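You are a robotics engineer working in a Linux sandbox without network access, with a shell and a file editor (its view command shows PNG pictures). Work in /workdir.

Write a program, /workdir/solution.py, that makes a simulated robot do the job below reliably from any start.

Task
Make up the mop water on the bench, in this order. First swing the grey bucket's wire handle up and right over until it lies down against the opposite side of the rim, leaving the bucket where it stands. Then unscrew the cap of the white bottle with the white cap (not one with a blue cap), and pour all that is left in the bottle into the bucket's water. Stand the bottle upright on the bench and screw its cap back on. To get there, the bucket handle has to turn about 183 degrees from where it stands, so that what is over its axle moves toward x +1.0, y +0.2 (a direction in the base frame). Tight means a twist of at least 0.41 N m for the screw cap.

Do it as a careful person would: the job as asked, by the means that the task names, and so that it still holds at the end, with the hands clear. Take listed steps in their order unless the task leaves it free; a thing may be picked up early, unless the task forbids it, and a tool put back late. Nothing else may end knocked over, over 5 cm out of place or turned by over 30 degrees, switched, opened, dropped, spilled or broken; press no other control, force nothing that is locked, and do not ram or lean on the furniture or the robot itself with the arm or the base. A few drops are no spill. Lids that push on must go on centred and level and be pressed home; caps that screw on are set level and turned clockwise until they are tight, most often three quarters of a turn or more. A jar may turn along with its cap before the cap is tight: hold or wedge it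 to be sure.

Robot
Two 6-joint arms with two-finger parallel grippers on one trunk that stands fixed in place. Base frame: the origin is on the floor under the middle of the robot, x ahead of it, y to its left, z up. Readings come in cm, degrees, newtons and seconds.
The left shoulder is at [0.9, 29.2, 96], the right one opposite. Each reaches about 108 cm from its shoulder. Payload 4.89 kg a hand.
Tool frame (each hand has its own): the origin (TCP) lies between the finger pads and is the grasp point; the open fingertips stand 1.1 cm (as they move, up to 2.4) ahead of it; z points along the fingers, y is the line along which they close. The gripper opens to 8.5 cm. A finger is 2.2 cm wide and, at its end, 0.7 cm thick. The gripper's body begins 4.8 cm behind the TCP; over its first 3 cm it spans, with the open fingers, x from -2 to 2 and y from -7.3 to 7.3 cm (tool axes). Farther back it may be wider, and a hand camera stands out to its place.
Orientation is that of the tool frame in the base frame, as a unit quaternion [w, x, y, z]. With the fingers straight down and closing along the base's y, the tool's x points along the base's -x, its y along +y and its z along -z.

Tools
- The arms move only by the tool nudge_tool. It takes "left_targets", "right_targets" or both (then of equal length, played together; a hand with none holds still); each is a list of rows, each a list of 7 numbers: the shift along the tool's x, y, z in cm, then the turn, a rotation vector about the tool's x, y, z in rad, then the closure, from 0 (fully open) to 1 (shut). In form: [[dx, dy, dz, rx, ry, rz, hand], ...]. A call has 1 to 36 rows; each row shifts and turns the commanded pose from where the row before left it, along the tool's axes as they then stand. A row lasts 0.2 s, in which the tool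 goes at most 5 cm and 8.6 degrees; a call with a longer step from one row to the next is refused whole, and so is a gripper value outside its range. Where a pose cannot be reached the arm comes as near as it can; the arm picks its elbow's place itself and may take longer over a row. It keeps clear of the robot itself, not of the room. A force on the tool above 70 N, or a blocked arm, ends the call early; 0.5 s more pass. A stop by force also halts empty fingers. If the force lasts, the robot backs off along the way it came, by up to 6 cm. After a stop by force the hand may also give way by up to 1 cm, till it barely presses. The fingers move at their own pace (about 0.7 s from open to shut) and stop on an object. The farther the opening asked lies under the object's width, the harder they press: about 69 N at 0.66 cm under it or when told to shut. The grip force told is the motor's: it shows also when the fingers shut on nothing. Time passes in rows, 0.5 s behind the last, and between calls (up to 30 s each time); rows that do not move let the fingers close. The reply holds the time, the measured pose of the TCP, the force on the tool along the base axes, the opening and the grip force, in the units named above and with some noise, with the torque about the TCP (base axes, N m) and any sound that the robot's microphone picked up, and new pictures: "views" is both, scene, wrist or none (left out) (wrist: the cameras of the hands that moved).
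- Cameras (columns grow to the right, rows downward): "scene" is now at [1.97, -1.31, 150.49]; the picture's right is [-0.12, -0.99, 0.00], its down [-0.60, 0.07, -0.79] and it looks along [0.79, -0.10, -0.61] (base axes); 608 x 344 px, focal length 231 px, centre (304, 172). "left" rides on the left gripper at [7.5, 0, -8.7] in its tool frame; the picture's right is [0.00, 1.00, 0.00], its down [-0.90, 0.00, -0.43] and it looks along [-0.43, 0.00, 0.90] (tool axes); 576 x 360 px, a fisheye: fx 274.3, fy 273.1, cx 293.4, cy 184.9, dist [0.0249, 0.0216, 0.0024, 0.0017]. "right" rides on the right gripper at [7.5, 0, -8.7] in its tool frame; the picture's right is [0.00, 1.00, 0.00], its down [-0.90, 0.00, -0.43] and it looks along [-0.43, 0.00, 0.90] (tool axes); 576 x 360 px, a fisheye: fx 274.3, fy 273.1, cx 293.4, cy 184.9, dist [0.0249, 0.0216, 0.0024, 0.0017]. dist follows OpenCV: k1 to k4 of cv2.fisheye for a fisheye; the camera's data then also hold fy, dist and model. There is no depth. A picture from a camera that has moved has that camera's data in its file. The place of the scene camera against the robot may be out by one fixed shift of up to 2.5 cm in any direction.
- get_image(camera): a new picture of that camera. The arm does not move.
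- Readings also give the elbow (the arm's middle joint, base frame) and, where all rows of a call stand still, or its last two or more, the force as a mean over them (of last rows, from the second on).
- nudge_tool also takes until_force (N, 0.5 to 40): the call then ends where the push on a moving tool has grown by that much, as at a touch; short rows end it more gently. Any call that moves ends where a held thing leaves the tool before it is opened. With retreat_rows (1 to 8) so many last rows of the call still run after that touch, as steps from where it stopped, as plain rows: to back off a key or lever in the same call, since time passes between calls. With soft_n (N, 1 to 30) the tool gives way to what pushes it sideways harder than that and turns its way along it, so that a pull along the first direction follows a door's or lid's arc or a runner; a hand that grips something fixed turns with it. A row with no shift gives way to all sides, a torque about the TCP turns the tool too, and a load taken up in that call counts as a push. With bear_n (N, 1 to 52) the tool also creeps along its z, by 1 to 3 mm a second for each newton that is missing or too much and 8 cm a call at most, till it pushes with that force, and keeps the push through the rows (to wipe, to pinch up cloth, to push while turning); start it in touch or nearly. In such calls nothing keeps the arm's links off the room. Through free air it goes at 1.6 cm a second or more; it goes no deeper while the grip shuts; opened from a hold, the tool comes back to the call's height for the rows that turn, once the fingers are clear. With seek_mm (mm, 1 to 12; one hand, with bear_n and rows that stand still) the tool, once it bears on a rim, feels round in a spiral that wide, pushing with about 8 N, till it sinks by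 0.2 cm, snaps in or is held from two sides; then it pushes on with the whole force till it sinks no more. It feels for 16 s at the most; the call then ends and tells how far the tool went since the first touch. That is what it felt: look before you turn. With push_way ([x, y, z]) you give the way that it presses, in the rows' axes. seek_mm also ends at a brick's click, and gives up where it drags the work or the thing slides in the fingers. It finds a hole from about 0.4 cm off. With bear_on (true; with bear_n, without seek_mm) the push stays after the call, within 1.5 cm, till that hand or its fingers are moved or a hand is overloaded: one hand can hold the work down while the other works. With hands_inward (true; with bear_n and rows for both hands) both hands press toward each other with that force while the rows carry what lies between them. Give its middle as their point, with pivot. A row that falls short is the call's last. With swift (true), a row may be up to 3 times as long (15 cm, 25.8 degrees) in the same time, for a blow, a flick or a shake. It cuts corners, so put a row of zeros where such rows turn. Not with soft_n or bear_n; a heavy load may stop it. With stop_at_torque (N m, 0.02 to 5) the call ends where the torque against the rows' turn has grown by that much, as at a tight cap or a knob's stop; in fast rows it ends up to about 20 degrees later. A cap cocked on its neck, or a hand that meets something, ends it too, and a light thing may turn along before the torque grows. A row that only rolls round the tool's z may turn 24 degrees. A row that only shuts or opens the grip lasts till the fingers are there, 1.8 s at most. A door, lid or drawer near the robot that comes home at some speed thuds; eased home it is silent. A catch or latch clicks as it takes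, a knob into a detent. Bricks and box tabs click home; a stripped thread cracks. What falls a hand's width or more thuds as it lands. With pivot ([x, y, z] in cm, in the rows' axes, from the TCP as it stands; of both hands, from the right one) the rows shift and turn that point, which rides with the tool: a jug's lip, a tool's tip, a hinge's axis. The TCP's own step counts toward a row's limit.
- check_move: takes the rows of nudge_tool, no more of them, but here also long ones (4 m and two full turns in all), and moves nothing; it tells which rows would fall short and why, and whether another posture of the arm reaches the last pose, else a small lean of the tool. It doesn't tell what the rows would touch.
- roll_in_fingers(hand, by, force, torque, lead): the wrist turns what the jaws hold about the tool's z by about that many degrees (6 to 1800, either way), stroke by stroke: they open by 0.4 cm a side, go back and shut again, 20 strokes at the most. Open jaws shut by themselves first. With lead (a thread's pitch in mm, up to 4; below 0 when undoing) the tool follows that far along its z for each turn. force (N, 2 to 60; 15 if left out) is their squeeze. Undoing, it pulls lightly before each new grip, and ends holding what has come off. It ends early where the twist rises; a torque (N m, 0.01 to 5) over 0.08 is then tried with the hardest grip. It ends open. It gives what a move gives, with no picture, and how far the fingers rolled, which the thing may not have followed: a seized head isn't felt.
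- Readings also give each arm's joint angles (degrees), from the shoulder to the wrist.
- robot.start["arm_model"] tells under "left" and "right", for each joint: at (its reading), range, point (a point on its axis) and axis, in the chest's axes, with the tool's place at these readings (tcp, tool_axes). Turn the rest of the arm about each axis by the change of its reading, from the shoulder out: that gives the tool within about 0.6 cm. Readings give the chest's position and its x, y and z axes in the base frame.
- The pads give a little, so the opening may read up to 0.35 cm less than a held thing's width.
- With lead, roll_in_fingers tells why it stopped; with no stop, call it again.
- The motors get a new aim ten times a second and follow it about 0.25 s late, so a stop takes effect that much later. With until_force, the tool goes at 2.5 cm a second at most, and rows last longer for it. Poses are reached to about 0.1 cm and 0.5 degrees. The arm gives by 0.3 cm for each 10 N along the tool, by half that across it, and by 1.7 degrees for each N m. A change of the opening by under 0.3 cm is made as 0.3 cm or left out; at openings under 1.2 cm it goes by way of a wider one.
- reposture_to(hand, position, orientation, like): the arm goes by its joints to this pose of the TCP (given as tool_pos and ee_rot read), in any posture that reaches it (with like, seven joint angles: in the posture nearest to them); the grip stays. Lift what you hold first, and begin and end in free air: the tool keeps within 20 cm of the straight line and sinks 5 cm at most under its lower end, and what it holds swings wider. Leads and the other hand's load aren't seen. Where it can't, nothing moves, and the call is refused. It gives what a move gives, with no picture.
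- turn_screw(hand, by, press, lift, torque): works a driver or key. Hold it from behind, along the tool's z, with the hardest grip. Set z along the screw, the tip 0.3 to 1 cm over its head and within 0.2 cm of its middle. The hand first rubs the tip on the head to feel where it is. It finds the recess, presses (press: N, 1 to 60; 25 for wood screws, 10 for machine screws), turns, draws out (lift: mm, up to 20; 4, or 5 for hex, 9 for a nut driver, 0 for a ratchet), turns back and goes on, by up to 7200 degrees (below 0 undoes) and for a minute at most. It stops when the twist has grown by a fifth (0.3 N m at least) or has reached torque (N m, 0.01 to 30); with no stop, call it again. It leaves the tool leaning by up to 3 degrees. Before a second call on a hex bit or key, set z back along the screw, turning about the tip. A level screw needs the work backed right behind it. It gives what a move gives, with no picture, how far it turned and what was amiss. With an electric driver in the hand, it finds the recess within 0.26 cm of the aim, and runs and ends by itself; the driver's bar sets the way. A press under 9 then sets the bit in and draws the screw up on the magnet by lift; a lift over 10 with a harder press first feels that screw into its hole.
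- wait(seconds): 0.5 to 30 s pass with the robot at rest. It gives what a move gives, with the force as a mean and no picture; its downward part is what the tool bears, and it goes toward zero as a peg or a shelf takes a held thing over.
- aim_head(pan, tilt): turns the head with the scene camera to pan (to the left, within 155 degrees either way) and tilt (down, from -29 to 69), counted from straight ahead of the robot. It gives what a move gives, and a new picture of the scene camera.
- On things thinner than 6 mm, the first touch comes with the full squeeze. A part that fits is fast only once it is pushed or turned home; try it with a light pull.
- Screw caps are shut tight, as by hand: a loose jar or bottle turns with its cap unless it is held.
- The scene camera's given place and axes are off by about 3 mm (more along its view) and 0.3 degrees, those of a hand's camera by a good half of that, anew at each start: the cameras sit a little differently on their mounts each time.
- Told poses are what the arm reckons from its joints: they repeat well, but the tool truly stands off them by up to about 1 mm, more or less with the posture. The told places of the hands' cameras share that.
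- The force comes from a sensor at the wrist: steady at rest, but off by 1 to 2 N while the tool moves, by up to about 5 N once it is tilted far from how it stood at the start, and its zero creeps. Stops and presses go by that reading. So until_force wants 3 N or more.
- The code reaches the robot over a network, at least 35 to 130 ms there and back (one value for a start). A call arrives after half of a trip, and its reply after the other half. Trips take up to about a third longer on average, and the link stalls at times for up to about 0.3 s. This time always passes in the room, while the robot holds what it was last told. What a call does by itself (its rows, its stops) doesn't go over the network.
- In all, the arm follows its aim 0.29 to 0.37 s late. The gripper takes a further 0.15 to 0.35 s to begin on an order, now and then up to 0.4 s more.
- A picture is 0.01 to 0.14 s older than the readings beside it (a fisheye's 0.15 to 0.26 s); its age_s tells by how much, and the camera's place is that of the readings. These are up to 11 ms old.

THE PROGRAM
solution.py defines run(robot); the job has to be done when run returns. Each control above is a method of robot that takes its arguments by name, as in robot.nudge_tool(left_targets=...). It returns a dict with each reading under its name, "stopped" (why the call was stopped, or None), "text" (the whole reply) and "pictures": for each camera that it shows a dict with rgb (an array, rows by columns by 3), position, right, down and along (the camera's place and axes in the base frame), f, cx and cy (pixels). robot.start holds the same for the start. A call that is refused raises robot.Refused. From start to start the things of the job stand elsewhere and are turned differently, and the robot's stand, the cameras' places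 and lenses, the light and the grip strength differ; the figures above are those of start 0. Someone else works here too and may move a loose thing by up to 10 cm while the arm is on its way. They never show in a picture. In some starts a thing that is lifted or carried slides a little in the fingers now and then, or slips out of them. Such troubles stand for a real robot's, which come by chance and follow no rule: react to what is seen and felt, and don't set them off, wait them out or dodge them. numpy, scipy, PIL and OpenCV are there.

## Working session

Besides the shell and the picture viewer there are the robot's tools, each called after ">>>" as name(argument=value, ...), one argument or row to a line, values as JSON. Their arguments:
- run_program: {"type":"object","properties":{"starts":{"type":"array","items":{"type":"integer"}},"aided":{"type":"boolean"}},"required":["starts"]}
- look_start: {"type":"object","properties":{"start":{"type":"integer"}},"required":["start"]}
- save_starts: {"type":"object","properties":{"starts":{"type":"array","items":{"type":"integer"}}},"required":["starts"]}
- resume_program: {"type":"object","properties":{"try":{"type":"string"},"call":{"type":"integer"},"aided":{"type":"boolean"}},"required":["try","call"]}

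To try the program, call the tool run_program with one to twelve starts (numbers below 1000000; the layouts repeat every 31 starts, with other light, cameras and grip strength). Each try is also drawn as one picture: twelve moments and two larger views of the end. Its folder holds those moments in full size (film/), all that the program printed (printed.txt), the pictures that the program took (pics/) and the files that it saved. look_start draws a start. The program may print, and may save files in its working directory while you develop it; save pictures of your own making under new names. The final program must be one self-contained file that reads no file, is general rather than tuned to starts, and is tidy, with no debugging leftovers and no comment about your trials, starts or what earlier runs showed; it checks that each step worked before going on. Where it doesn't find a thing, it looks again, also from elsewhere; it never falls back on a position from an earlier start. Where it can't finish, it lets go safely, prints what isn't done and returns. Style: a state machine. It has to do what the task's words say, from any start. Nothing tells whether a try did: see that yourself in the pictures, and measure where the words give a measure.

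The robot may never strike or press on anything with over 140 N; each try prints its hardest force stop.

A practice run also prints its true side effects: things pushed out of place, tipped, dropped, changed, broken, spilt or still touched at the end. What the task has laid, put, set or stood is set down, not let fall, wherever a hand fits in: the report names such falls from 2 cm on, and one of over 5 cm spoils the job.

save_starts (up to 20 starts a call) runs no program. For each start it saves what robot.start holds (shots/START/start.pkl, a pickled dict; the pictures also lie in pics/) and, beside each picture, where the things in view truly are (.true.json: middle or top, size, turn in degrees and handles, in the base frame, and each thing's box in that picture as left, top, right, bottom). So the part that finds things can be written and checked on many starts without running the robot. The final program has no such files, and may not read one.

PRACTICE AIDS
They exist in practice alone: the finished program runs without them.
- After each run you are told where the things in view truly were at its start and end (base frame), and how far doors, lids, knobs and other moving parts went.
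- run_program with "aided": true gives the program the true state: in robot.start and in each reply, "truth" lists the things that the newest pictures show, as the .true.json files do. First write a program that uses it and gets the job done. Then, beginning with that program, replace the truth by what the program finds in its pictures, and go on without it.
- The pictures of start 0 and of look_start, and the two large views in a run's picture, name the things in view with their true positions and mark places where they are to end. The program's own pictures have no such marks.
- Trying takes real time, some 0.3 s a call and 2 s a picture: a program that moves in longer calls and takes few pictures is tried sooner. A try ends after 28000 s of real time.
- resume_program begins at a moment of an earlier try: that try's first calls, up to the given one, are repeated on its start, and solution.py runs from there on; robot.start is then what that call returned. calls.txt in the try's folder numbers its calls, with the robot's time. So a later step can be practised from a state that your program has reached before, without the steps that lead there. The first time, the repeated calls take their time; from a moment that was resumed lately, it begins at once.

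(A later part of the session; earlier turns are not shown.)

```bash
cd /workdir && cat src/c_view.py src/c_work.py src/d_plans.py; cat dev/a2.py dev/build.sh
```

```text
class View:
    """A picture with its camera: brightness and edges at the places of points in the room."""

    def __init__(self, picture, hidden):
        self.eye = np.array(picture["position"], float)
        self.axes = np.array([picture["right"], picture["down"], picture["along"]], float).T
        self.focal = np.array([picture["f"], picture.get("fy", picture["f"])], float)
        self.centre = np.array([picture["cx"], picture["cy"]], float)
        self.dist = picture.get("dist")
        self.colour = cv2.GaussianBlur(np.log(np.asarray(picture["rgb"], np.float32) + 25), (0, 0), 0.8)
        self.free = np.ones(self.colour.shape[:2], np.float32)
        for *centre, radius in hidden:
            sight = centre - self.eye
            if sight @ self.axes[:, 2] > radius:
                size = self.focal[0] * np.arcsin(radius / np.linalg.norm(sight))
                cv2.circle(self.free, self.project(np.array(centre)).astype(int).tolist(), int(size), 0, -1)
        gx, gy = (cv2.Sobel(self.colour, cv2.CV_32F, *order, scale=1 / 8) for order in ((1, 0), (0, 1)))
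        self.tensor = np.stack([(gx * gx - gy * gy).mean(2), 2 * (gx * gy).mean(2), (gx * gx + gy * gy).mean(2)], -1)
        self.fields = {}

    def project(self, points):
        d = (points - self.eye) @ self.axes
        if self.dist is None:
            return self.centre + self.focal * d[..., :2] / np.maximum(d[..., 2:], 1e-3)
        r = np.hypot(d[..., 0], d[..., 1]) + 1e-9
        angle = np.minimum(np.arctan2(r, d[..., 2]), 1.5)
        scale = angle * np.polyval([*self.dist[::-1], 1], angle * angle) / r
        return self.centre + self.focal * d[..., :2] * scale[..., None]

    @staticmethod
    def _read(image, pixels):
        flat = np.resize(pixels.astype(np.float32), (pixels.size // 2048 + 1, 1024, 2))
        values = cv2.remap(image, flat, None, cv2.INTER_LINEAR)
        return values.reshape(-1, *image.shape[2:])[:pixels.size // 2].reshape(pixels.shape[:-1] + image.shape[2:])

    def seen(self, points):
        """1 for the points that lie in the picture and not behind the robot."""
        return self._read(self.free, self.project(points))

    def whiteness(self, points):
        """The logarithm of the weakest colour at points."""
        return self._read(self.colour.min(2), self.project(points))

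    def edges(self, a, b, blur):
        """How well the picture's edges, spread by blur pixels, run along the strokes from a to b: -1 to 1."""
        if blur not in self.fields:
            strength = np.sqrt(self.tensor[..., 2:]) + 1e-6
            field = self.tensor[..., :2] / strength / (strength + 0.025) * self.free[..., None]
            self.fields[blur] = cv2.GaussianBlur(field, (0, 0), blur)
        a, b = self.project(a), self.project(b)
        x, y = np.moveaxis(b - a, -1, 0)
        field = self._read(self.fields[blur], (a + b) / 2)
        return (field[..., 0] * (y * y - x * x) - field[..., 1] * 2 * x * y) / (x * x + y * y + 1e-9)


def grid(centre, steps, counts):
    """Points round a centre, so many steps to either side along each axis."""
    lines = [c + step * np.arange(-count, count + 1) for c, step, count in zip(centre, steps, counts)]
    return np.stack(np.meshgrid(*lines, indexing="ij"), -1).reshape(-1, len(lines))


def peaks(places, scores, count, apart):
    """The best places that lie well apart."""
    found = []
    for _ in range(count):
        found.append(places[scores.argmax()])
        scores = np.where(np.linalg.norm(places - found[-1], axis=1) < apart, -9.0, scores)
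    return found


def ring(radius, height, squareness=2.0, yaw=0.0, count=40):
    """A closed level curve round the origin: a circle or a rounded square."""
    angles = np.linspace(0, 360, count + 1)
    bulge = (np.abs(heading(angles)) ** squareness).sum(1, keepdims=True) ** (-1 / squareness)
    return radius * bulge * heading(angles + yaw) + height * UP


def outline(view, place, rings, count=48):
    """The closed curve that the camera sees round a convex thing at a place, in steps of equal length in the picture."""
    corners = np.concatenate(rings)
    pixels = view.project(place + corners)
    hull = cv2.convexHull(pixels.astype(np.float32), returnPoints=False)[:, 0]
    hull = np.append(hull, hull[0])
    run = np.append(0, np.cumsum(np.linalg.norm(np.diff(pixels[hull], axis=0), axis=1)))
    return np.column_stack([np.interp(np.linspace(0, run[-1], count + 1), run, corners[hull, k]) for k in range(3)])


def support(views, shape, places, blur):
    """How well the edges in the views match a thing at each of the places. shape(view, place) gives its curves."""
    middle, at = places.mean(0), places[:, None]
    return np.mean([view.edges(at + curve[:-1], at + curve[1:], blur).mean(-1)
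                    for view in views for curve in shape(view, middle)], 0)


def settle(views, shape, place, step, rise=0):
    """The place nearby where a thing matches best, and how well. It keeps its height unless rise is 1."""
    for size, blur in ((step, 1.8), (step / 2.5, 1.0), (step / 6, 0.7)):
        places = grid(place, [size] * 3, [3, 3, 3 * rise])
        scores = support(views, shape, places, blur)
        place = places[scores.argmax()]
    return place, scores.max()


def rim_shape(view, place):
    return [ring(RIM_RADIUS + 0.1, BUCKET_HEIGHT - 0.5, count=72)]


def bucket_shape(view, place):
    top, under, widest, foot = (ring(*edge, count=72) for edge in BUCKET_EDGES)
    return [top, under, outline(view, place, [top, widest, foot], 96)]


def find_bucket(views, near):
    """The middle of the bucket's foot in a wide space round a place, and how well it matches."""
    places = grid(near, [1.5, 1.5, 2.0], [16, 26, 6])
    guesses = peaks(places, support(views, rim_shape, places, 3.0), 4, 5)
    return max((settle(views, bucket_shape, guess, 0.7, rise=1) for guess in guesses), key=lambda found: found[1])


def find_edge(views, bucket):
    """The x of the bench's front edge: where the light top begins in front of the bucket."""
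    xs = bucket[0] - np.arange(5, 36, 0.25)
    places = np.stack(np.broadcast_arrays(xs[:, None], bucket[1] + np.arange(-60, 50, 2.0), bucket[2]), -1)
    steps = [np.where(view.seen(places) > 0.9, view.whiteness(places + 0.7 * AHEAD) - view.whiteness(places - 0.7 * AHEAD), 0)
             for view in views]
    return xs[np.clip(steps, -0.2, 0.4).mean((0, 2)).argmax()] - 1.0


def behind_rim(view, bucket, points):
    """Which points the bucket hides from the camera, or shows so near its lip and spout that these could pass for them."""
    along = points[..., None, :] + np.arange(0.5, 20, 0.7)[:, None] * unit(view.eye - points)[..., None, :] - bucket
    under = BUCKET_HEIGHT - along[..., 2]
    return ((np.hypot(along[..., 0], along[..., 1]) < RIM_RADIUS + np.where(under < 0.8, 1.3, 0.1)) & (under > -0.3)).any(-1)


def grip_support(views, bucket, sides):
    """How plainly the handle's white grip shows, lying on each of the sides, in the view that shows it best."""
    out = heading(sides)[:, None]
    axis, scores = np.cross(UP, out), []
    middle = bucket + HANDLE_RADIUS * out + (BUCKET_HEIGHT - AXLE_UNDER_RIM + HANDLE_RADIUS * np.radians(HANDLE_REST)) * UP
    beyond = np.array([0.58, 0.66, 0.74])
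    core = middle + np.concatenate([-beyond, np.linspace(-0.47, 0.47, 14), beyond])[:, None] * GRIP_LENGTH * axis
    for view in views:
        across = GRIP_RADIUS * unit(np.cross(axis, view.eye - core))
        shown = view.seen(core) * ~behind_rim(view, bucket, core)
        for line in (core + slack * across for slack in np.linspace(-0.7, 0.7, 9)):
            white = np.min([view.whiteness(line + s * across) for s in (-0.5, 0, 0.5)], 0)
            flanks = [np.clip(white - view.whiteness(line + s * across), -0.3, 0.3) for s in (-1.5, 1.5)]
            borders = [view.edges(at - 0.2 * axis, at + 0.2 * axis, 1.0) for at in (line - across, line + across)]
            rod = shown * ((np.minimum(*flanks) + np.mean(flanks, 0)) / 0.6 + np.minimum(*borders))
            runs_on = np.maximum(rod[:, :3].mean(1), rod[:, -3:].mean(1))
            scores.append(rod[:, 3:-3].mean(1) - np.maximum(runs_on - 0.2, 0))
    return np.max(scores, 0)


def wire_support(views, bucket, bearings):
    """The evidence for the handle's wire at bearings all round the bucket: against it below 0, and 0 where no view shows."""
    core = bucket + HANDLE_RADIUS * heading(bearings) + (BUCKET_HEIGHT - AXLE_UNDER_RIM - 0.3) * UP
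    run, total, count = heading(bearings + 90), 0, 0
    for view in views:
        across, scores = unit(np.cross(run, view.eye - core)), []
        for line in (core + slack * across for slack in np.linspace(-0.75, 0.75, 11)):
            flanks = [view.whiteness(line) - view.whiteness(line + s * across) for s in (-0.65, 0.65)]
            borders = [view.edges(at - 0.2 * run, at + 0.2 * run, 1.0) for at in (line - 0.3 * across, line + 0.3 * across)]
            scores.append(uniform_filter1d(np.clip(4 * np.minimum(*flanks), -0.4, 1) + np.minimum(*borders), 5, mode="wrap"))
        shown = view.seen(core) * ~behind_rim(view, bucket, core)
        total, count = total + shown * (np.clip(np.max(scores, 0), 0, 1.2) - 0.55), count + shown
    return total / np.maximum(count, 1)


def find_handle(views, bucket):
    """The side on which the handle lies, how many degrees that may be off, and how well it matches."""
    sides = np.arange(0, 360, 1.5)
    spanned = np.abs(wrap(sides - sides[:, None])) < 89
    scores = spanned @ wire_support(views, bucket, sides) / 120 + 0.2 * np.maximum(grip_support(views, bucket, sides), 0.3)
    side = sides[scores.argmax()]
    return side, np.abs(wrap(sides[scores > scores.max() - 0.03] - side)).max(), scores.max()


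def bottle_shape(yaw, capped):
    body = [ring(half, height, SQUARENESS, yaw) for half, height in BOTTLE_PROFILE]
    top = ring(CAP_RADIUS - 0.02, CAP_TOP - 0.15) if capped else ring(NECK_WIDTH / 2, MOUTH_HEIGHT, SQUARENESS, yaw)
    return lambda view, place: [outline(view, place, body, 72), top]


def cap_contrast(views, tops):
    """How much whiter than its surroundings a disc of the cap's size is at each of the places."""
    at, scores = tops[:, None], []
    for view in views:
        inside = np.sort(view.whiteness(at + ring(0.6 * CAP_RADIUS, 0, count=8)))[:, 2]
        outside = np.sort(view.whiteness(at + ring(1.35 * CAP_RADIUS, 0, count=16)))[:, -5]
        scores.append(np.clip(inside - outside, -0.1, 0.2) / 0.2 * view.seen(tops))
    return np.mean(scores, 0)


def find_bottle(views, near, reach, capped=True):
    """The middle of the standing bottle's foot within reach of a place, the bearing of a face, and how well it matches."""
    step = np.clip(min(np.linalg.norm(view.eye - near) for view in views) / 120, 0.25, 0.5)
    places = grid(near, [step] * 3, [int(reach / step)] * 2 + [0])
    if capped:
        scores = cap_contrast(views, places + CAP_TOP * UP) + support(views, lambda *_: [ring(CAP_RADIUS, CAP_TOP, count=16)], places, 1.0)
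    else:
        scores = support(views, lambda *_: [ring(BOTTLE_WIDTH / 2 + 0.2, 17.4)], places, 3.0)
    found = []
    for place in peaks(places, scores, 4, 1.5):
        yaws = np.arange(0, 90, 15)
        for spread in (9, 4):
            fits = [(*settle(views, bottle_shape(yaw, capped), place, step / 2), yaw) for yaw in yaws]
            place, score, yaw = max(fits, key=lambda fit: fit[1])
            yaws = yaw + np.array([-1, -0.5, 0, 0.5, 1]) * spread
        white = cap_contrast(views, place[None] + CAP_TOP * UP)[0] if capped else 0.5
        found.append((place, yaw, score + 0.2 * (white - 0.5)))
    return max(found, key=lambda fit: fit[2])


def find_held_bottle(view, T):
    """The middle of the foot of the open bottle that is upright in the hand at T, and how well it matches."""
    yaw = bearing(T[:3, 2])
    parts = [[ring(half, height, SQUARENESS, yaw) for half, height in profile] for profile in (BOTTLE_PROFILE, NECK_PROFILE)]
    shape = lambda view, place: [outline(view, place, part, count) for part, count in zip(parts, (96, 32))]
    layers = [T[:3, 3] + grid([-height, 0, 0], [0.2, 0.2, 0.3], [2, 1, 7]) @ T[:3, :3].T for height in range(10, 20)]
    scores = np.concatenate([support([view], shape, places, 3.0) for places in layers])
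    return settle([view], shape, np.concatenate(layers)[scores.argmax()], 0.15, rise=1)


HOLD_HEIGHT = 13.0
CLASP_HEIGHT = 17.3
PINCH_DEPTH = 1.5
CARRY_LIFT = 1.0
POUR_LIFT = 4.0
LOOK_LIFT = 10.0
CLASP_APPROACH = 14.0
POUR_TILT = 166.0
BOTTLE_SPHERES = [(4.2, 4.2), (7.5, 4.2), (11.0, 4.2), (15.0, 4.2), (19.5, 2.3)]


def looking(eye, target, flip):
    """The tool's pose that puts its camera at eye, with the target in the part of the picture that is free of fingers."""
    R = axes(np.subtract(target, eye), -flip * UP) @ turn([0, 1, 0], 14)
    return pose(eye - R @ CAMERA_PLACE, R)


def watching(hand, flip):
    """Where a hand waits, out of the other's way, with the bench in its camera."""
    side = 1 if hand == "left" else -1
    return looking(np.array([32.0, 64 * side, 140]), [62, 8 * side, 100], flip)


def waiting_hull(body, hand):
    arm, flip = body.arm[hand], body.flip(hand)
    return arm.hull(arm.inverse(watching(hand, flip), flip), FULL_OPENING)


def fork_path(room, lean, skew, roll, overlap=1.2):
    """Poses and openings that slip one finger under the handle's grip with its tip overlap beyond the middle,
    lift the grip on it, cage it over the top and let it down on the other finger."""
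    out = heading(room.handle_side)
    axis, s = np.cross(UP, out), np.radians(skew)
    way = lambda angle: np.cos(np.radians(angle)) * out + np.sin(np.radians(angle)) * UP
    angles = np.append([HANDLE_REST] * 2, np.linspace(HANDLE_REST, 184 - HANDLE_REST, 49))
    openings = np.interp(angles, [40, 72, 125, 155], [FULL_OPENING, 2.4, 2.4, FULL_OPENING])
    lifts = (openings / 2 - GRIP_RADIUS) * np.interp(angles, [72, 120], [1, -1])
    lifts[:2] -= [1.2, 0.6]
    path = []
    for angle, opening, lift in zip(angles, openings, lifts):
        slope = np.interp(angle, [0, 180], [lean, 180 - lean])
        z, y = -np.cos(s) * way(slope) - np.sin(s) * axis, roll * way(slope + 90)
        depth = (overlap - HALF_FINGER * abs(np.sin(s))) / np.cos(s) - fingertip(opening)
        p = room.axle + HANDLE_RADIUS * way(angle) + 2 * np.sign(skew) * axis + depth * z + lift * roll * y
        path.append(pose(p, np.column_stack([np.cross(y, z), y, z])))
    return np.array(path), openings


def plan_swing(body, room):
    """The hand and the lean, skew and roll of its fingers that leave the most room for the swing."""
    best, choice = 0.0, None
    for hand, lean, skew, roll in product(body.arm, (45, 37, 52), (0, -15, 15, -30, 30, -45, 45, -55, 55), (1, -1)):
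        path, openings = fork_path(room, lean, skew, roll)
        path = np.array([backed(path[0], 9), path[0], *path[6::4], backed(path[-1], 7)])
        margin = body.margin(hand, path, opening=FULL_OPENING, fingers=False, others=waiting_hull(body, body.OTHER[hand]))
        score = min(margin, 1.0) + 0.1 * min(margin, 4.0) - 0.004 * abs(skew) - 0.01 * abs(lean - 45)
        if score > best:
            best, choice = score, (hand, lean, skew, roll)
    if choice is None:
        raise Trouble("no hand can swing the handle")
    return choice


def holding(foot, direction):
    """The left hand's pose, level, round the standing bottle."""
    return pose(foot + HOLD_HEIGHT * UP, axes(heading(direction), UP))


def clasping(foot, direction, pitch):
    """The right hand's pose round the top of the standing bottle's body: from above, leaning by pitch."""
    z = np.sin(np.radians(pitch)) * heading(direction) - np.cos(np.radians(pitch)) * UP
    return pose(foot + CLASP_HEIGHT * UP, axes(z, -heading(direction)))


def pinching(foot, lift=0.0):
    """The right hand's pose, from straight above, with its fingertips round the standing bottle's cap or over it."""
    return pose(foot + (CAP_TOP - CAP_HEIGHT / 2 + PINCH_DEPTH + lift) * UP, axes(-UP, -AHEAD))


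def bottle_load(T, foot):
    """Spheres round the bottle that stands at foot, in the axes of a tool at T."""
    spheres = np.array([(*(foot + height * UP), radius) for height, radius in BOTTLE_SPHERES])
    return placed(np.linalg.inv(T), spheres)


def pour_path(room, direction, sense):
    """Poses that tip the bottle over to one side with its mouth above the middle of the bucket."""
    tilts = np.linspace(0, POUR_TILT, 57)
    heights = np.interp(tilts, [0, 30, 90, 135, POUR_TILT], [18.0, 17.0, 11.0, 12.5, 13.5])
    forward = heading(direction)
    path = []
    for tilt, height in zip(tilts, heights):
        R = axes(forward, UP) @ turn([0, 0, 1], sense * tilt)
        mouth = (MOUTH_HEIGHT - HOLD_HEIGHT) * R[:, 0] + sense * R[:, 1] + forward
        path.append(pose(room.bucket + (BUCKET_HEIGHT + height) * UP - mouth * [1, 1, 0], R))


def plan_pour(body, room, foot, direction, others):
    """Corners of a way out from under the right hand and up to the bucket, and the pouring path; None if there is none."""
    stand = holding(foot, direction)
    options = dict(flip=-1, opening=BOTTLE_WIDTH, load=bottle_load(stand, foot), bottle=False, others=others)
    best, choice, lifted = 0.0, None, shifted(stand, POUR_LIFT * UP)
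    for toward, sense in product((-30, -15, -45, 0), (1, -1)):
        path = pour_path(room, toward, sense)
        pouring = min(2.5, body.margin("left", path[::4], **options))
        for back, aside in product((13, 17), (0, -20, 20, -40)):
            out = shifted(lifted, -back * heading(direction + aside))
            over_bench = 0.15 * np.clip(out[0, 3] - room.edge, 0, 5)
            if pouring > 0.5 and pouring + over_bench > best:
                way = [lifted, out, shifted(out, (path[0, 2, 3] - out[2, 3]) * UP), path[0]]
                margin = min(pouring, body.margin("left", through(way, 3, 6), **options))
                if margin > 0.5 and margin + over_bench > best:
                    best, choice = margin + over_bench, (way, path)
    return choice


def station(body, foot, directions):
    """How easily the right hand works the cap of a bottle at foot while the left holds it from each of the directions,
    and the hull of the right arm as it waits above."""
    left, right = body.arm["left"], body.arm["right"]
    low, high = right.inverse(np.array([pinching(foot, lift) for lift in (0, LOOK_LIFT)]), 1)
    low[5] = high[5] = 0
    turning = np.array([(*low[:5], roll) for roll in range(-180, 180, 30)])
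    above = min(right.ease(np.array([low, high])) / 3, body.gap("right", turning, opening=5.0, bottle=False, others=NOBODY))
    paths = np.array([[backed(T, 11), backed(T, 5), T] for T in (holding(foot, d) for d in directions)])
    margins = body.margin("left", paths, flip=-1, opening=FULL_OPENING, bottle=False, others=right.hull(low, 5.0)[:29])
    return np.minimum(margins, above), right.hull(high, CAP_WIDTH)


def plan_hold(body, room):
    """The direction, square to two faces, from which the left hand can hold the bottle where it stands; else None."""
    directions = [d for d in wrap(room.bottle_yaw + np.arange(0, 360, 90)) if -95 < d < 25]
    if directions and room.bottle[0] > room.edge + 6 and np.linalg.norm(room.bottle - room.bucket) > RIM_RADIUS + 7:
        margins, waiting = station(body, room.bottle, directions)
        for margin, direction in sorted(zip(margins, directions), reverse=True):
            if margin > 1.2 and plan_pour(body, room, room.bottle, direction, waiting):
                return direction
    return None


def plan_shift(body, room):
    """Corners of the right hand's way as it carries the bottle to where the left hand can hold it, and from which direction."""
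    spots = np.array([(room.edge + depth, y, room.top) for depth in (8, 11, 14, 17) for y in room.bucket[1] - np.arange(24, 46, 2)])
    directions, options = np.arange(-53, 4, 4), []
    for spot in spots:
        margins, waiting = station(body, spot, directions)
        merits = np.minimum(margins, 4) + 0.1 * (spot[0] - room.edge) - 0.03 * np.linalg.norm(spot - room.bottle)
        options += [(merit, spot, d, waiting) for merit, margin, d in zip(merits, margins, directions) if margin > 1.2]
    for _, spot, direction, waiting in sorted(options, key=lambda option: -option[0])[:60]:
        way = plan_carry(body, room, spot, wrap(direction - room.bottle_yaw, 90))
        if way and plan_pour(body, room, spot, direction, waiting):
            return way, direction
    raise Trouble("there is no place where both hands reach the bottle")


def plan_carry(body, room, spot, twist):
    """Corners from the least leaning grip on two faces of the bottle to the spot, with the bottle turned by twist."""
    faces = sorted(wrap(room.bottle_yaw + np.arange(0, 360, 90)), key=lambda face: abs(face + twist / 2))
    for pitch, face, bow in product((0, 15, 30, 45), faces[:3], (0, 6)):
        start, end = clasping(room.bottle, face, pitch), clasping(spot, face + twist, pitch)
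        middle = clasping((room.bottle + spot) / 2 - [0, bow, 0], face + twist / 2, pitch)
        way = [start, *(shifted(T, CARRY_LIFT * UP) for T in (start, middle, end)), end]
        ends = np.array([[backed(T, back) for back in (CLASP_APPROACH, 7, 0)] for T in (start, end)])
        if (body.margin("right", ends, opening=FULL_OPENING, bottle=False).min() > 1.5 and
                body.margin("right", through(way[1:-1], 3, 6), opening=BOTTLE_WIDTH, bottle=False,
                            load=bottle_load(start, room.bottle)) > 0.7):
            return way
    return None
_run=run
def _wrap(name):
    f=getattr(Job,name)
    def g(self,*a,**k):
        print('=====',name); _TAG[0]=name
        return f(self,*a,**k)
    g.__name__=name; setattr(Job,name,g)
for _n in [n for n in vars(Job) if n in 'survey find_handle swing_handle find_bottle search_bottle shift_bottle hold_bottle unscrew_cap lift_bottle pour stand_bottle seat_cap tighten_cap finish recover give_up regain_bottle fetch_cap turn_cap_over raise_bottle'.split()]: _wrap(_n)
def _say(name):
    f=globals()[name]
    def g(*a,**k):
        r=f(*a,**k)
        if name=='grip_support': print('  >',name,np.round(r.max(),2),a[2][r.argmax()])
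        else: print('  >',name,r)
        return r
    globals()[name]=g
for _n in ('find_bucket','find_edge','find_bottle','find_held_bottle','find_handle','plan_swing','plan_hold'): _say(_n)
_settle=settle
def settle(views,shape,*a,**k):
    r=_settle(views,shape,*a,**k)
    if shape is bucket_shape and a[1]<0.5: print('  > settle',len(views),r)
    return r
_feel=Job.feel_cap
def _feel2(self,p):
    r=_feel(self,p); print('  > felt',r); return r
Job.feel_cap=_feel2
_rec=Job.recover
def _rec2(self):
    for c in ('scene','left','right'): self.body.robot.get_image(camera=c)
    return _rec(self)
_rec2.__name__='recover'; Job.recover=_rec2
_pour=Job.lift_bottle
def _pour2(self):
    _TAG[0]='prelift'; self.body.robot.get_image(camera='scene'); return _pour(self)
_pour2.__name__='lift_bottle'; Job.lift_bottle=_pour2
def run(robot):
    _run(Spy(robot)); print(' '*3000)
#!/bin/bash
cd /workdir; cat src/a_geom.py src/b_motion.py $(ls src/c_*.py src/d_*.py src/e_*.py 2>/dev/null) dev/harness.py "$@" > solution.py; python3 -m py_compile solution.py
```

```bash
cd /workdir && ls runs | tail -30; cat dev/tail.sh dev/data.py dev/cat.py dev/key.py; python3 dev/key.py '026*'
```

```text
024_start205
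024_start206
024_start207
024_start213
024_start215
024_start216
025_start202
025_start217
025_start218
025_start219
025_start220
025_start221
025_start222
025_start223
025_start224
025_start225
025_start226
025_start227
026_start228
026_start229
026_start230
026_start231
026_start232
026_start239
026_start240
026_start241
026_start242
026_start243
026_start245
026_start247
#!/bin/bash
awk "/===== $2/{f=1} f" runs/$1/printed.txt | sed -E 's/STOP: stopped in (row [0-9]+)[^:]*:(.{25}).*the commanded pose[^|]*/STOP \1\2/; s/ q=\[[^]]*\]//g; s/np.float64//g' | cut -c1-330 | grep -v '^ *$' | grep -v get_i | head -${3:-40}
import pickle,glob,json,os,numpy as np,cv2
from cam import loadpic
def items(pattern,tags=None,camera=None):
    out=[]
    for d in sorted(glob.glob('/workdir/runs/'+pattern)):
        if not os.path.exists(d+'/log.pkl'): continue
        js=[(f,json.load(open(f))) for f in sorted(glob.glob(d+'/pics/*.json')) if 'true' not in f and '/000_' not in f]
        k=0
        for e in pickle.load(open(d+'/log.pkl','rb')):
            while not (js[k][0].endswith(e['camera']+'.json') and np.allclose(js[k][1]['position'],e['position'],atol=0.02)): k+=1
            e=dict(e,file=js[k][0].replace('.json','.png'),run=os.path.basename(d)); k+=1
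            if (tags is None or e['tag'] in tags) and camera in (None,e['camera']): out.append(e)
    return out
if __name__=='__main__':
    import sys
    print(' '.join(e['file'] for e in items(sys.argv[1],sys.argv[2].split(','),sys.argv[3] if len(sys.argv)>3 else None)))
import sys, cv2, numpy as np
# usage: cat.py scale ncol files...
sc=float(sys.argv[1]); n=int(sys.argv[2]); ims=[]
for f in sys.argv[3:]:
    crop=None
    if '@' in f: f,c=f.split('@'); crop=[int(a) for a in c.split(',')]
    im=cv2.imread(f)
    if crop: im=im[crop[1]:crop[3],crop[0]:crop[2]]
    im=cv2.resize(im,None,fx=sc,fy=sc,interpolation=cv2.INTER_CUBIC)
    cv2.putText(im,'/'.join(f.split('/')[-3:]).replace('pics/',''),(3,14),0,0.5,(0,255,255),1)
    ims.append(im)
H=max(i.shape[0] for i in ims); W=max(i.shape[1] for i in ims)
ims=[cv2.copyMakeBorder(i,0,H-i.shape[0],0,W-i.shape[1],0) for i in ims]
while len(ims)%n: ims.append(np.zeros_like(ims[0]))
cv2.imwrite('/workdir/dev/m.png',np.vstack([np.hstack(ims[i:i+n]) for i in range(0,len(ims),n)]))
import sys,re,glob
for d in sorted(glob.glob('/workdir/runs/'+sys.argv[1])):
    L=[l.rstrip() for l in open(d+'/printed.txt') if l.strip()]
    st=[l[6:] for l in L if l.startswith('=====')]
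    from collections import Counter
    c=Counter(st); rep={k:v for k,v in c.items() if v>(2 if k in('survey','find_handle') else 1) or k in('recover','search_bottle','give_up')}
    felt=[round(float(l.split()[-1]),2) for l in L if '> felt' in l]
    rolled=[m for l in L for m in re.findall(r'fingers rolled: (\S+)',l)]
    msgs=[l[:110] for l in L if not l.startswith((' ','='))]
    tag='';w=[];stops=[];seek=0
    for l in L:
        if l.startswith('====='): tag=l[6:]
        if tag=='pour' and ' wait ' in l: w.append(float(re.search(r'F=\[[^,]*,[^,]*,([^\]]*)\]',l).group(1)))
        if 'heard' in l: stops.append(tag[:6]+':'+l.split('heard:')[1][:12])
        if 'STOP' in l and (tag=='swing_handle' or 'as much as was asked' not in l) and 'roll_' not in l: stops.append(tag[:6]+':'+l.split('STOP: stopped')[-1][:11]+l.split('):')[-1][:25])
        if 'seek_mm' in l: seek+=1
    held=[round(float(re.search(r'\(\[([^\]]*)\]',l).group(1).split(',')[2]),1) for l in L if 'held_bottle' in l]
    print(d.split('/')[-1],'shift' if 'shift_bottle' in st else '',rep or '','felt',felt,'roll',rolled,'dw',round(w[-1]-w[0],1) if w else None,'held',held,'seek',seek,stops or '',msgs if msgs!=['The mop water is made up.'] else 'OK')
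026_start228  {'recover': 1, 'give_up': 1} felt [107.5] roll ['-331.0'] dw 0.8 held [89.6, 117.2] seek 0 ['stand_: thud', 'stand_: in row 27  the held thing left the '] ['stand_bottle: the left hand was stopped: stopped in row 27 (left hand): the held thing left the tool; the comm', 'give_up: the bottle does not come to rest on the bench', 'Not done: screwing the cap back on']
026_start229 shift  felt [107.52, 107.52] roll ['-331.0', '278.0'] dw 1.7 held [89.9, 117.6, 90.2] seek 0  OK
026_start230 shift {'unscrew_cap': 2, 'recover': 1, 'give_up': 1} felt [107.54, 109.0, 107.23] roll ['-331.0', '720.0', '720.0'] dw 1.8 held [90.1, 117.7, 86.4] seek 0 ['unscre: thud'] ['unscrew_cap: the right hand has no hold of the cap', 'recover: the left hand finds no free way', 'Not done: screwing the cap back on']
026_start231   felt [107.43, 107.4] roll ['-331.0', '278.0'] dw 1.4 held [89.8, 117.5, 89.9] seek 1 ['seat_c: in row 10  it sank and bears again,'] OK
026_start232 shift  felt [107.53, 107.51] roll ['-331.0', '279.0'] dw 1.1 held [87.6, 87.7, 117.5, 89.7] seek 0  OK
026_start239 shift  felt [107.52, 107.56] roll ['-331.0', '275.0'] dw 1.5 held [89.6, 117.4, 90.0] seek 1 ['seat_c: in row 10  it sank and bears again,'] OK
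026_start240 shift  felt [107.4, 107.43] roll ['-331.0', '277.0'] dw 1.1 held [90.0, 117.8, 90.3] seek 0  OK
026_start241 shift  felt [107.5, 107.53] roll ['-331.0', '278.0'] dw 1.1 held [89.8, 117.5, 90.0] seek 0  OK
026_start242 shift  felt [107.46, 107.46] roll ['-331.0', '277.0'] dw 1.1 held [90.0, 117.6, 90.2] seek 1 ['seat_c: in row 10  it sank and bears again,'] OK
026_start243 shift  felt [107.48, 107.48] roll ['-331.0', '275.0'] dw 1.1 held [89.9, 117.3, 90.0] seek 1 ['seat_c: in row 10  it sank and bears again,'] OK
026_start245 shift  felt [107.49, 107.51] roll ['-331.0', '279.0'] dw 1.9 held [90.1, 117.7, 90.1] seek 1 ['seat_c: in row 10  it sank and bears again,'] OK
026_start247   felt [107.5, 107.49] roll ['-331.0', '257.0'] dw 1.4 held [89.6, 117.5, 90.0] seek 1 ['seat_c: in row 10  it sank and bears again,'] OK
```

```bash
cd /workdir && dev/tail.sh 026_start228 lift_bottle 60; echo; dev/tail.sh 026_start230 unscrew_cap 110
```

```text
===== lift_bottle
   #61 nudge  t=173.8 Lx8 p=[74.09,-28.08,103.47] F=[1.3,3.3,-4.1] T=[-0.19,-0.35,-0.58] w=6.73 g=73.9
   #62 nudge  t=176.2 Lx9 p=[64.92,-18.83,103.38] F=[1.5,3.4,-3.8] T=[-0.2,-0.34,-0.59] w=6.73 g=73.6
  > find_held_bottle (array([ 65.18, -19.  ,  89.64]), (0.29471506340845455))
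   #65 nudge  t=183.7 Lx28 p=[63.13,23.72,130.58] F=[1.4,2.9,-3.6] T=[-0.21,-0.31,-0.51] w=6.62 g=69.0
===== pour
   #66 wait {'seconds': 1.5} t=185.7 Lx0 p=[63.14,23.7,130.58] F=[1.2,3.0,-3.5] T=[-0.2,-0.3,-0.52] w=6.62 g=69.1 Rx0 p=[74.33,-27.99,118.1] F=[-0.2,-0.1,-1.0] T=[0.01,0.0,0.0] w=3.37 g=76.0
   #67 nudge  t=193.6 Lx36 p=[66.99,29.32,124.41] F=[1.0,3.1,-3.3] T=[-0.21,-0.28,-0.53] w=6.62 g=68.7
   #68 nudge  t=198.3 Lx20 p=[63.75,23.65,126.47] F=[2.5,3.1,-2.5] T=[-0.22,-0.29,-0.63] w=6.62 g=65.7
   #69 wait {'seconds': 2} t=200.8 Lx0 p=[63.75,23.65,126.47] F=[2.3,2.9,-2.3] T=[-0.21,-0.27,-0.6] w=6.62 g=65.7 Rx0 p=[74.33,-28.0,118.1] F=[-0.8,0.2,-0.6] T=[-0.05,-0.08,0.0] w=3.37 g=75.8
   #70 wait {'seconds': 2} t=203.4 Lx0 p=[63.75,23.65,126.47] F=[2.4,2.9,-2.7] T=[-0.23,-0.32,-0.6] w=6.62 g=65.8 Rx0 p=[74.33,-28.0,118.1] F=[-0.9,0.1,-0.5] T=[-0.02,-0.09,0.0] w=3.37 g=75.5
   #71 wait {'seconds': 2} t=205.9 Lx0 p=[63.75,23.65,126.46] F=[2.3,3.0,-2.2] T=[-0.19,-0.26,-0.62] w=6.62 g=65.6 Rx0 p=[74.33,-28.0,118.1] F=[-0.9,0.2,-0.4] T=[-0.04,-0.09,0.0] w=3.37 g=75.5
   #72 nudge  t=212.2 Lx28 p=[63.71,23.62,130.96] F=[1.9,3.0,-2.5] T=[-0.23,-0.3,-0.56] w=6.62 g=65.4
   #73 wait {'seconds': 1.5} t=214.3 Lx0 p=[63.72,23.63,130.95] F=[1.8,2.7,-2.7] T=[-0.23,-0.31,-0.52] w=6.62 g=66.2 Rx0 p=[74.33,-27.99,118.1] F=[-0.7,0.3,-0.8] T=[-0.06,-0.07,0.01] w=3.37 g=75.8
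===== stand_bottle
  > find_held_bottle (array([ 63.41,  23.86, 117.15]), (0.3171254664259109))
   #76 nudge  t=221.8 Lx27 p=[65.37,-19.09,107.68] F=[1.7,3.4,-1.7] T=[-0.18,-0.29,-0.6] w=5.62 g=0.7 STOP row 27 the held thing left the || heard: thud
stand_bottle: the left hand was stopped: stopped in row 27 (left hand): the held thing left the tool; the commanded pose is now the measured one
===== recover
===== give_up
   #80 nudge {'until_force': 5} t=226.4 Rx19 p=[74.34,-28.0,112.61] F=[-0.4,-0.3,-0.1] T=[0.04,-0.05,-0.01] w=3.37 g=75.5
give_up: the bottle does not come to rest on the bench
Not done: screwing the cap back on

===== unscrew_cap
   #60 nudge  t=148.8 Rx3 p=[59.48,-21.78,118.05] F=[0.4,0.4,-0.1] T=[-0.06,0.05,0.0] w=5.98 g=0.0
   #63 nudge  t=153.1 Rx12 p=[59.48,-21.79,118.04] F=[0.4,0.2,0.0] T=[-0.02,0.06,0.01] w=5.98 g=0.1
   #66 nudge  t=156.2 Rx6 p=[59.48,-21.78,118.04] F=[0.4,0.3,0.1] T=[-0.05,0.07,0.02] w=5.98 g=0.1
  > find_bottle (array([ 59.65, -21.83,  86.  ]), (75.0), (0.6493794807629395))
   #67 nudge  t=158.4 Rx5 p=[59.6,-21.81,111.33] F=[0.3,0.4,0.6] T=[-0.08,0.04,0.03] w=5.98 g=0.1
   #68 nudge  t=160.1 Rx1 p=[59.6,-21.8,111.33] F=[0.3,0.3,0.7] T=[-0.05,0.03,0.03] w=0.0 g=46.3
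   #69 nudge {'until_force': 4} t=163.2 Rx22 p=[59.61,-21.79,109.93] F=[0.2,0.1,1.5] T=[-0.01,0.02,0.02] w=0.0 g=51.6 STOP row 12 the force on the tool ch|| 
   #70 nudge  t=164.3 Rx2 p=[59.69,-21.8,111.29] F=[-0.2,0.2,-0.4] T=[-0.05,-0.02,-0.01] w=0.0 g=46.7
   #71 nudge  t=166.1 Rx1 p=[59.68,-21.79,111.3] F=[0.1,0.2,-0.4] T=[-0.04,0.02,-0.02] w=5.95 g=0.1
  > felt 107.53913412123285
   #72 nudge {'until_force': 8} t=168.2 Rx7 p=[59.67,-21.78,108.13] F=[0.3,0.5,0.5] T=[-0.09,0.03,0.02] w=5.95 g=0.0
   #73 nudge  t=169.8 Rx1 p=[59.68,-21.81,108.16] F=[0.3,0.0,0.4] T=[-0.07,0.06,0.02] w=3.37 g=61.0
   #74 roll_ {'hand': 'right', 'by': -900, 'force': 50, 'lead': -3} t=204.2 Rx0 p=[59.63,-21.81,109.0] F=[0.6,0.5,-0.3] T=[-0.06,0.08,0.01] w=3.37 g=59.3 STOP: it has come off its thread and is still held || fingers rolled: -331.0 | strokes: 4 | stopped: it has come off its thread and is still held
   #75 nudge {'until_force': 10} t=206.4 Rx7 p=[59.61,-21.82,111.58] F=[0.4,0.2,-0.7] T=[-0.04,0.05,0.01] w=3.37 g=59.0
   #76 nudge  t=208.2 Rx5 p=[59.64,-21.8,118.16] F=[-0.1,0.0,-0.4] T=[-0.01,0.01,-0.01] w=3.37 g=59.0
   #77 nudge  t=210.7 Rx9 p=[59.66,-21.8,118.16] F=[0.2,0.1,-0.5] T=[-0.01,0.04,0.0] w=3.37 g=58.8
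===== lift_bottle
   #79 nudge  t=213.3 Lx8 p=[59.88,-21.85,102.9] F=[-5.2,3.1,-1.2] T=[-0.01,0.26,-0.21] w=6.66 g=60.6
   #80 nudge  t=216.5 Lx12 p=[47.04,-10.75,102.88] F=[-4.7,2.9,-0.9] T=[0.02,0.29,-0.19] w=6.66 g=60.3
  > find_held_bottle (array([ 45.98, -10.16,  90.08]), (0.3243201818068213))
   #83 nudge  t=223.8 Lx27 p=[55.76,23.7,130.53] F=[-5.1,3.0,-1.5] T=[-0.03,0.21,-0.07] w=6.66 g=60.6
===== pour
   #84 wait {'seconds': 1.5} t=225.9 Lx0 p=[55.76,23.69,130.53] F=[-5.0,3.3,-1.6] T=[-0.04,0.19,-0.11] w=6.66 g=60.2 Rx0 p=[59.67,-21.8,118.15] F=[0.2,0.2,-0.6] T=[-0.03,0.06,0.01] w=3.37 g=59.2
   #85 nudge  t=233.8 Lx36 p=[59.08,29.35,124.07] F=[-4.6,3.4,-0.9] T=[0.01,0.26,-0.15] w=6.66 g=59.8
   #86 nudge  t=238.6 Lx20 p=[55.74,23.68,126.06] F=[-5.1,3.8,-0.2] T=[-0.01,0.25,-0.17] w=6.66 g=57.7
   #87 wait {'seconds': 2} t=241.2 Lx0 p=[55.74,23.68,126.06] F=[-5.2,3.6,-0.3] T=[-0.02,0.24,-0.14] w=6.66 g=57.7 Rx0 p=[59.66,-21.8,118.15] F=[0.0,0.1,-0.7] T=[-0.01,0.02,0.01] w=3.37 g=59.0
   #88 wait {'seconds': 2} t=243.7 Lx0 p=[55.74,23.68,126.06] F=[-5.2,3.6,-0.1] T=[0.0,0.25,-0.12] w=6.66 g=57.6 Rx0 p=[59.66,-21.8,118.15] F=[0.2,0.2,-0.7] T=[-0.01,0.05,0.01] w=3.37 g=58.7
   #89 wait {'seconds': 2} t=246.3 Lx0 p=[55.74,23.68,126.06] F=[-5.1,3.8,-0.1] T=[-0.01,0.26,-0.16] w=6.66 g=57.7 Rx0 p=[59.66,-21.8,118.15] F=[0.2,0.3,-0.4] T=[-0.03,0.06,0.0] w=3.37 g=59.1
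   #90 nudge  t=252.7 Lx28 p=[55.75,23.68,130.56] F=[-4.4,3.3,0.1] T=[0.01,0.27,-0.17] w=6.63 g=54.9
   #91 wait {'seconds': 1.5} t=254.7 Lx0 p=[55.75,23.68,130.57] F=[-4.6,3.4,0.2] T=[0.01,0.29,-0.16] w=6.63 g=54.9 Rx0 p=[59.66,-21.8,118.15] F=[0.0,0.0,-0.6] T=[0.02,0.03,0.01] w=3.37 g=58.9
===== stand_bottle
  > find_held_bottle (array([ 54.7 ,  24.5 , 117.74]), (0.2920884722574952))
   #94 nudge  t=261.7 Lx25 p=[46.73,-10.9,106.24] F=[-5.4,2.9,0.6] T=[0.02,0.34,-0.16] w=6.63 g=54.5
   #95 nudge {'until_force': 8} t=270.4 Lx20 p=[59.58,-22.04,103.21] F=[-5.4,3.2,0.9] T=[0.01,0.35,-0.21] w=6.66 g=57.5
  > find_held_bottle (array([ 58.22, -21.37,  86.42]), (0.27069434403496095))
   #98 nudge {'until_force': 5} t=272.9 Lx7 p=[59.56,-22.04,103.2] F=[-5.4,3.5,2.0] T=[-0.02,0.31,-0.25] w=6.66 g=57.6 STOP row 3 the force on the tool ch|| 
   #99 nudge  t=274.4 Lx1 p=[59.56,-22.04,103.2] F=[-5.3,3.4,1.1] T=[0.01,0.34,-0.24] w=8.53 g=0.1
   #100 nudge  t=276.2 Lx5 p=[58.2,-21.41,98.98] F=[-5.0,3.3,1.1] T=[0.03,0.33,-0.21] w=8.53 g=0.1
   #101 nudge  t=278.4 Lx1 p=[58.19,-21.41,98.97] F=[-5.1,3.3,1.3] T=[0.02,0.36,-0.22] w=6.63 g=59.9
===== seat_cap
   #102 nudge  t=280.4 Rx6 p=[59.68,-21.8,118.14] F=[0.1,0.1,-0.4] T=[-0.01,0.02,0.01] w=3.37 g=59.1
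   #105 nudge  t=284.7 Rx12 p=[59.68,-21.8,118.12] F=[0.5,-0.1,-0.5] T=[0.0,0.08,-0.01] w=3.33 g=56.6
   #108 nudge  t=287.8 Rx6 p=[59.68,-21.8,118.12] F=[0.0,0.0,-0.2] T=[0.01,0.0,0.01] w=3.33 g=56.3
  > find_bottle (array([ 59.02, -21.64,  86.04]), (79.5), (0.4151950001857853))
   #109 nudge  t=289.8 Rx5 p=[58.99,-21.62,111.21] F=[0.0,0.1,0.2] T=[-0.01,0.03,0.02] w=3.33 g=56.4
   #110 nudge {'until_force': 5} t=292.9 Rx14 p=[59.03,-21.6,108.83] F=[0.5,-0.2,1.0] T=[0.03,0.07,0.02] w=3.33 g=56.2 STOP row 13 the force on the tool ch|| 
   #111 nudge  t=294.2 Rx1 p=[59.03,-21.6,108.83] F=[0.1,0.6,0.2] T=[-0.02,0.02,0.02] w=4.59 g=0.3
   #112 nudge  t=295.2 Rx1 p=[59.02,-21.55,108.45] F=[0.0,1.6,1.1] T=[0.09,0.03,0.02] w=4.59 g=1.7
===== tighten_cap
   #113 roll_ {'hand': 'right', 'by': 720, 'force': 30, 'lead': 3, 'torque': 0.8} t=353.5 Rx0 p=[59.0,-21.83,109.14] F=[0.4,0.2,0.0] T=[-0.02,0.08,0.02] w=5.44 g=0.0 || fingers rolled: 720.0 | strokes: 6
   #114 roll_ {'hand': 'right', 'by': 720, 'force': 30, 'lead': 3, 'torque': 0.8} t=410.0 Rx0 p=[58.98,-21.79,109.75] F=[0.4,0.2,-0.6] T=[-0.02,0.05,0.0] w=5.03 g=0.1 || fingers rolled: 720.0 | strokes: 5
   #115 nudge  t=411.3 Rx1 p=[58.98,-21.79,109.75] F=[0.2,0.3,-0.1] T=[-0.04,0.05,-0.01] w=6.05 g=0.1
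   #116 nudge  t=412.5 Rx2 p=[59.01,-21.6,111.65] F=[0.2,0.3,-0.3] T=[-0.04,0.03,-0.02] w=6.05 g=0.0
   #117 nudge  t=414.3 Rx1 p=[59.01,-21.6,111.65] F=[0.5,0.1,-0.3] T=[-0.02,0.06,-0.02] w=0.0 g=48.0
   #118 nudge {'until_force': 4} t=415.8 Rx22 p=[59.03,-21.62,111.39] F=[0.9,-0.2,1.4] T=[-0.05,0.07,0.0] w=0.0 g=50.9 STOP row 5 the force on the tool ch|| 
   #119 nudge  t=416.8 Rx1 p=[59.01,-21.59,111.64] F=[0.2,0.3,-0.1] T=[-0.04,0.05,0.01] w=0.0 g=47.9
   #120 nudge  t=418.5 Rx1 p=[59.01,-21.57,111.67] F=[0.3,0.3,-0.3] T=[-0.06,0.04,0.0] w=6.05 g=0.0
  > felt 108.99913412123284
   #121 nudge  t=423.4 Rx20 p=[58.98,-21.63,118.09] F=[0.1,-0.2,-0.4] T=[0.04,0.01,0.0] w=6.05 g=0.1
===== unscrew_cap
   #122 nudge  t=425.3 Rx6 p=[58.99,-21.62,118.07] F=[0.2,0.4,0.1] T=[-0.06,0.04,-0.01] w=6.05 g=0.0
   #125 nudge  t=429.6 Rx12 p=[58.99,-21.65,118.07] F=[0.9,0.5,0.0] T=[-0.04,0.12,0.02] w=6.05 g=0.0
   #128 nudge  t=432.7 Rx6 p=[58.97,-21.63,118.09] F=[0.3,0.1,-0.1] T=[-0.01,0.03,0.0] w=6.05 g=0.0
  > find_bottle (array([ 59.15, -21.32,  86.04]), (79.5), (0.3911148312287999))
   #129 nudge  t=434.9 Rx5 p=[59.09,-21.31,111.34] F=[0.2,0.3,-0.1] T=[-0.04,0.02,0.04] w=6.05 g=0.3
   #130 nudge  t=436.8 Rx1 p=[59.09,-21.3,111.35] F=[0.1,0.3,0.0] T=[-0.06,0.02,0.02] w=0.0 g=48.5 || heard: thud
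   #131 nudge {'until_force': 4} t=440.3 Rx22 p=[59.08,-21.29,109.62] F=[0.4,-0.3,1.0] T=[0.01,0.07,0.03] w=0.0 g=50.3 STOP row 14 the force on the tool ch|| 
   #132 nudge  t=441.4 Rx2 p=[59.18,-21.32,111.34] F=[0.8,0.3,-0.5] T=[-0.03,0.11,-0.01] w=0.0 g=48.7
   #133 nudge  t=443.2 Rx1 p=[59.18,-21.32,111.34] F=[0.5,0.5,-0.2] T=[-0.06,0.07,-0.01] w=6.05 g=0.0
  > felt 107.22913412123285
   #134 nudge {'until_force': 8} t=445.5 Rx8 p=[59.14,-21.29,107.82] F=[0.3,0.2,-0.1] T=[0.0,0.06,0.01] w=6.05 g=0.1
   #135 nudge  t=447.1 Rx1 p=[59.22,-21.49,107.93] F=[1.0,-4.7,3.2] T=[-0.04,0.15,-0.15] w=2.55 g=61.0
unscrew_cap: the right hand has no hold of the cap
===== recover
   #139 nudge {'until_force': 15} t=448.8 Rx9 p=[59.2,-21.45,108.52] F=[0.1,-1.6,-1.3] T=[-0.19,-0.01,-0.2] w=2.52 g=61.1 STOP row 2 the force on the tool ch|| 
   #140 nudge  t=450.6 Rx1 p=[59.15,-21.32,108.52] F=[0.4,0.1,0.0] T=[-0.01,0.04,0.0] w=8.53 g=0.1
   #141 nudge {'until_force': 5} t=452.1 Lx19 p=[58.22,-21.34,99.01] F=[-5.3,3.6,2.4] T=[0.08,0.4,-0.27] w=6.63 g=59.2 STOP row 5 the force on the tool ch|| 
   #142 nudge  t=453.6 Lx1 p=[58.22,-21.34,99.01] F=[-5.3,3.6,1.1] T=[0.03,0.35,-0.27] w=8.53 g=0.0
   #143 nudge {'until_force': 15} t=458.4 Lx9 p=[48.86,-17.88,98.96] F=[-4.9,3.6,0.8] T=[0.03,0.3,-0.3] w=8.53 g=0.0
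   #144 nudge  t=459.3 Lx1 p=[48.87,-17.89,98.95] F=[-4.8,3.1,1.1] T=[0.04,0.34,-0.25] w=8.53 g=0.0
recover: the left hand finds no free way
===== give_up
   #145 nudge {'until_force': 15} t=466.3 Rx9 p=[59.13,-21.32,118.47] F=[0.6,0.1,-0.7] T=[0.01,0.1,0.0] w=8.53 g=0.0
   #146 nudge  t=467.3 Rx1 p=[59.13,-21.32,118.46] F=[0.5,-0.1,-0.7] T=[0.03,0.08,0.01] w=8.53 g=0.1
   #147 nudge  t=468.2 Lx1 p=[48.86,-17.89,98.95] F=[-5.0,3.2,0.7] T=[0.02,0.28,-0.24] w=8.53 g=0.1
Not done: screwing the cap back on
```

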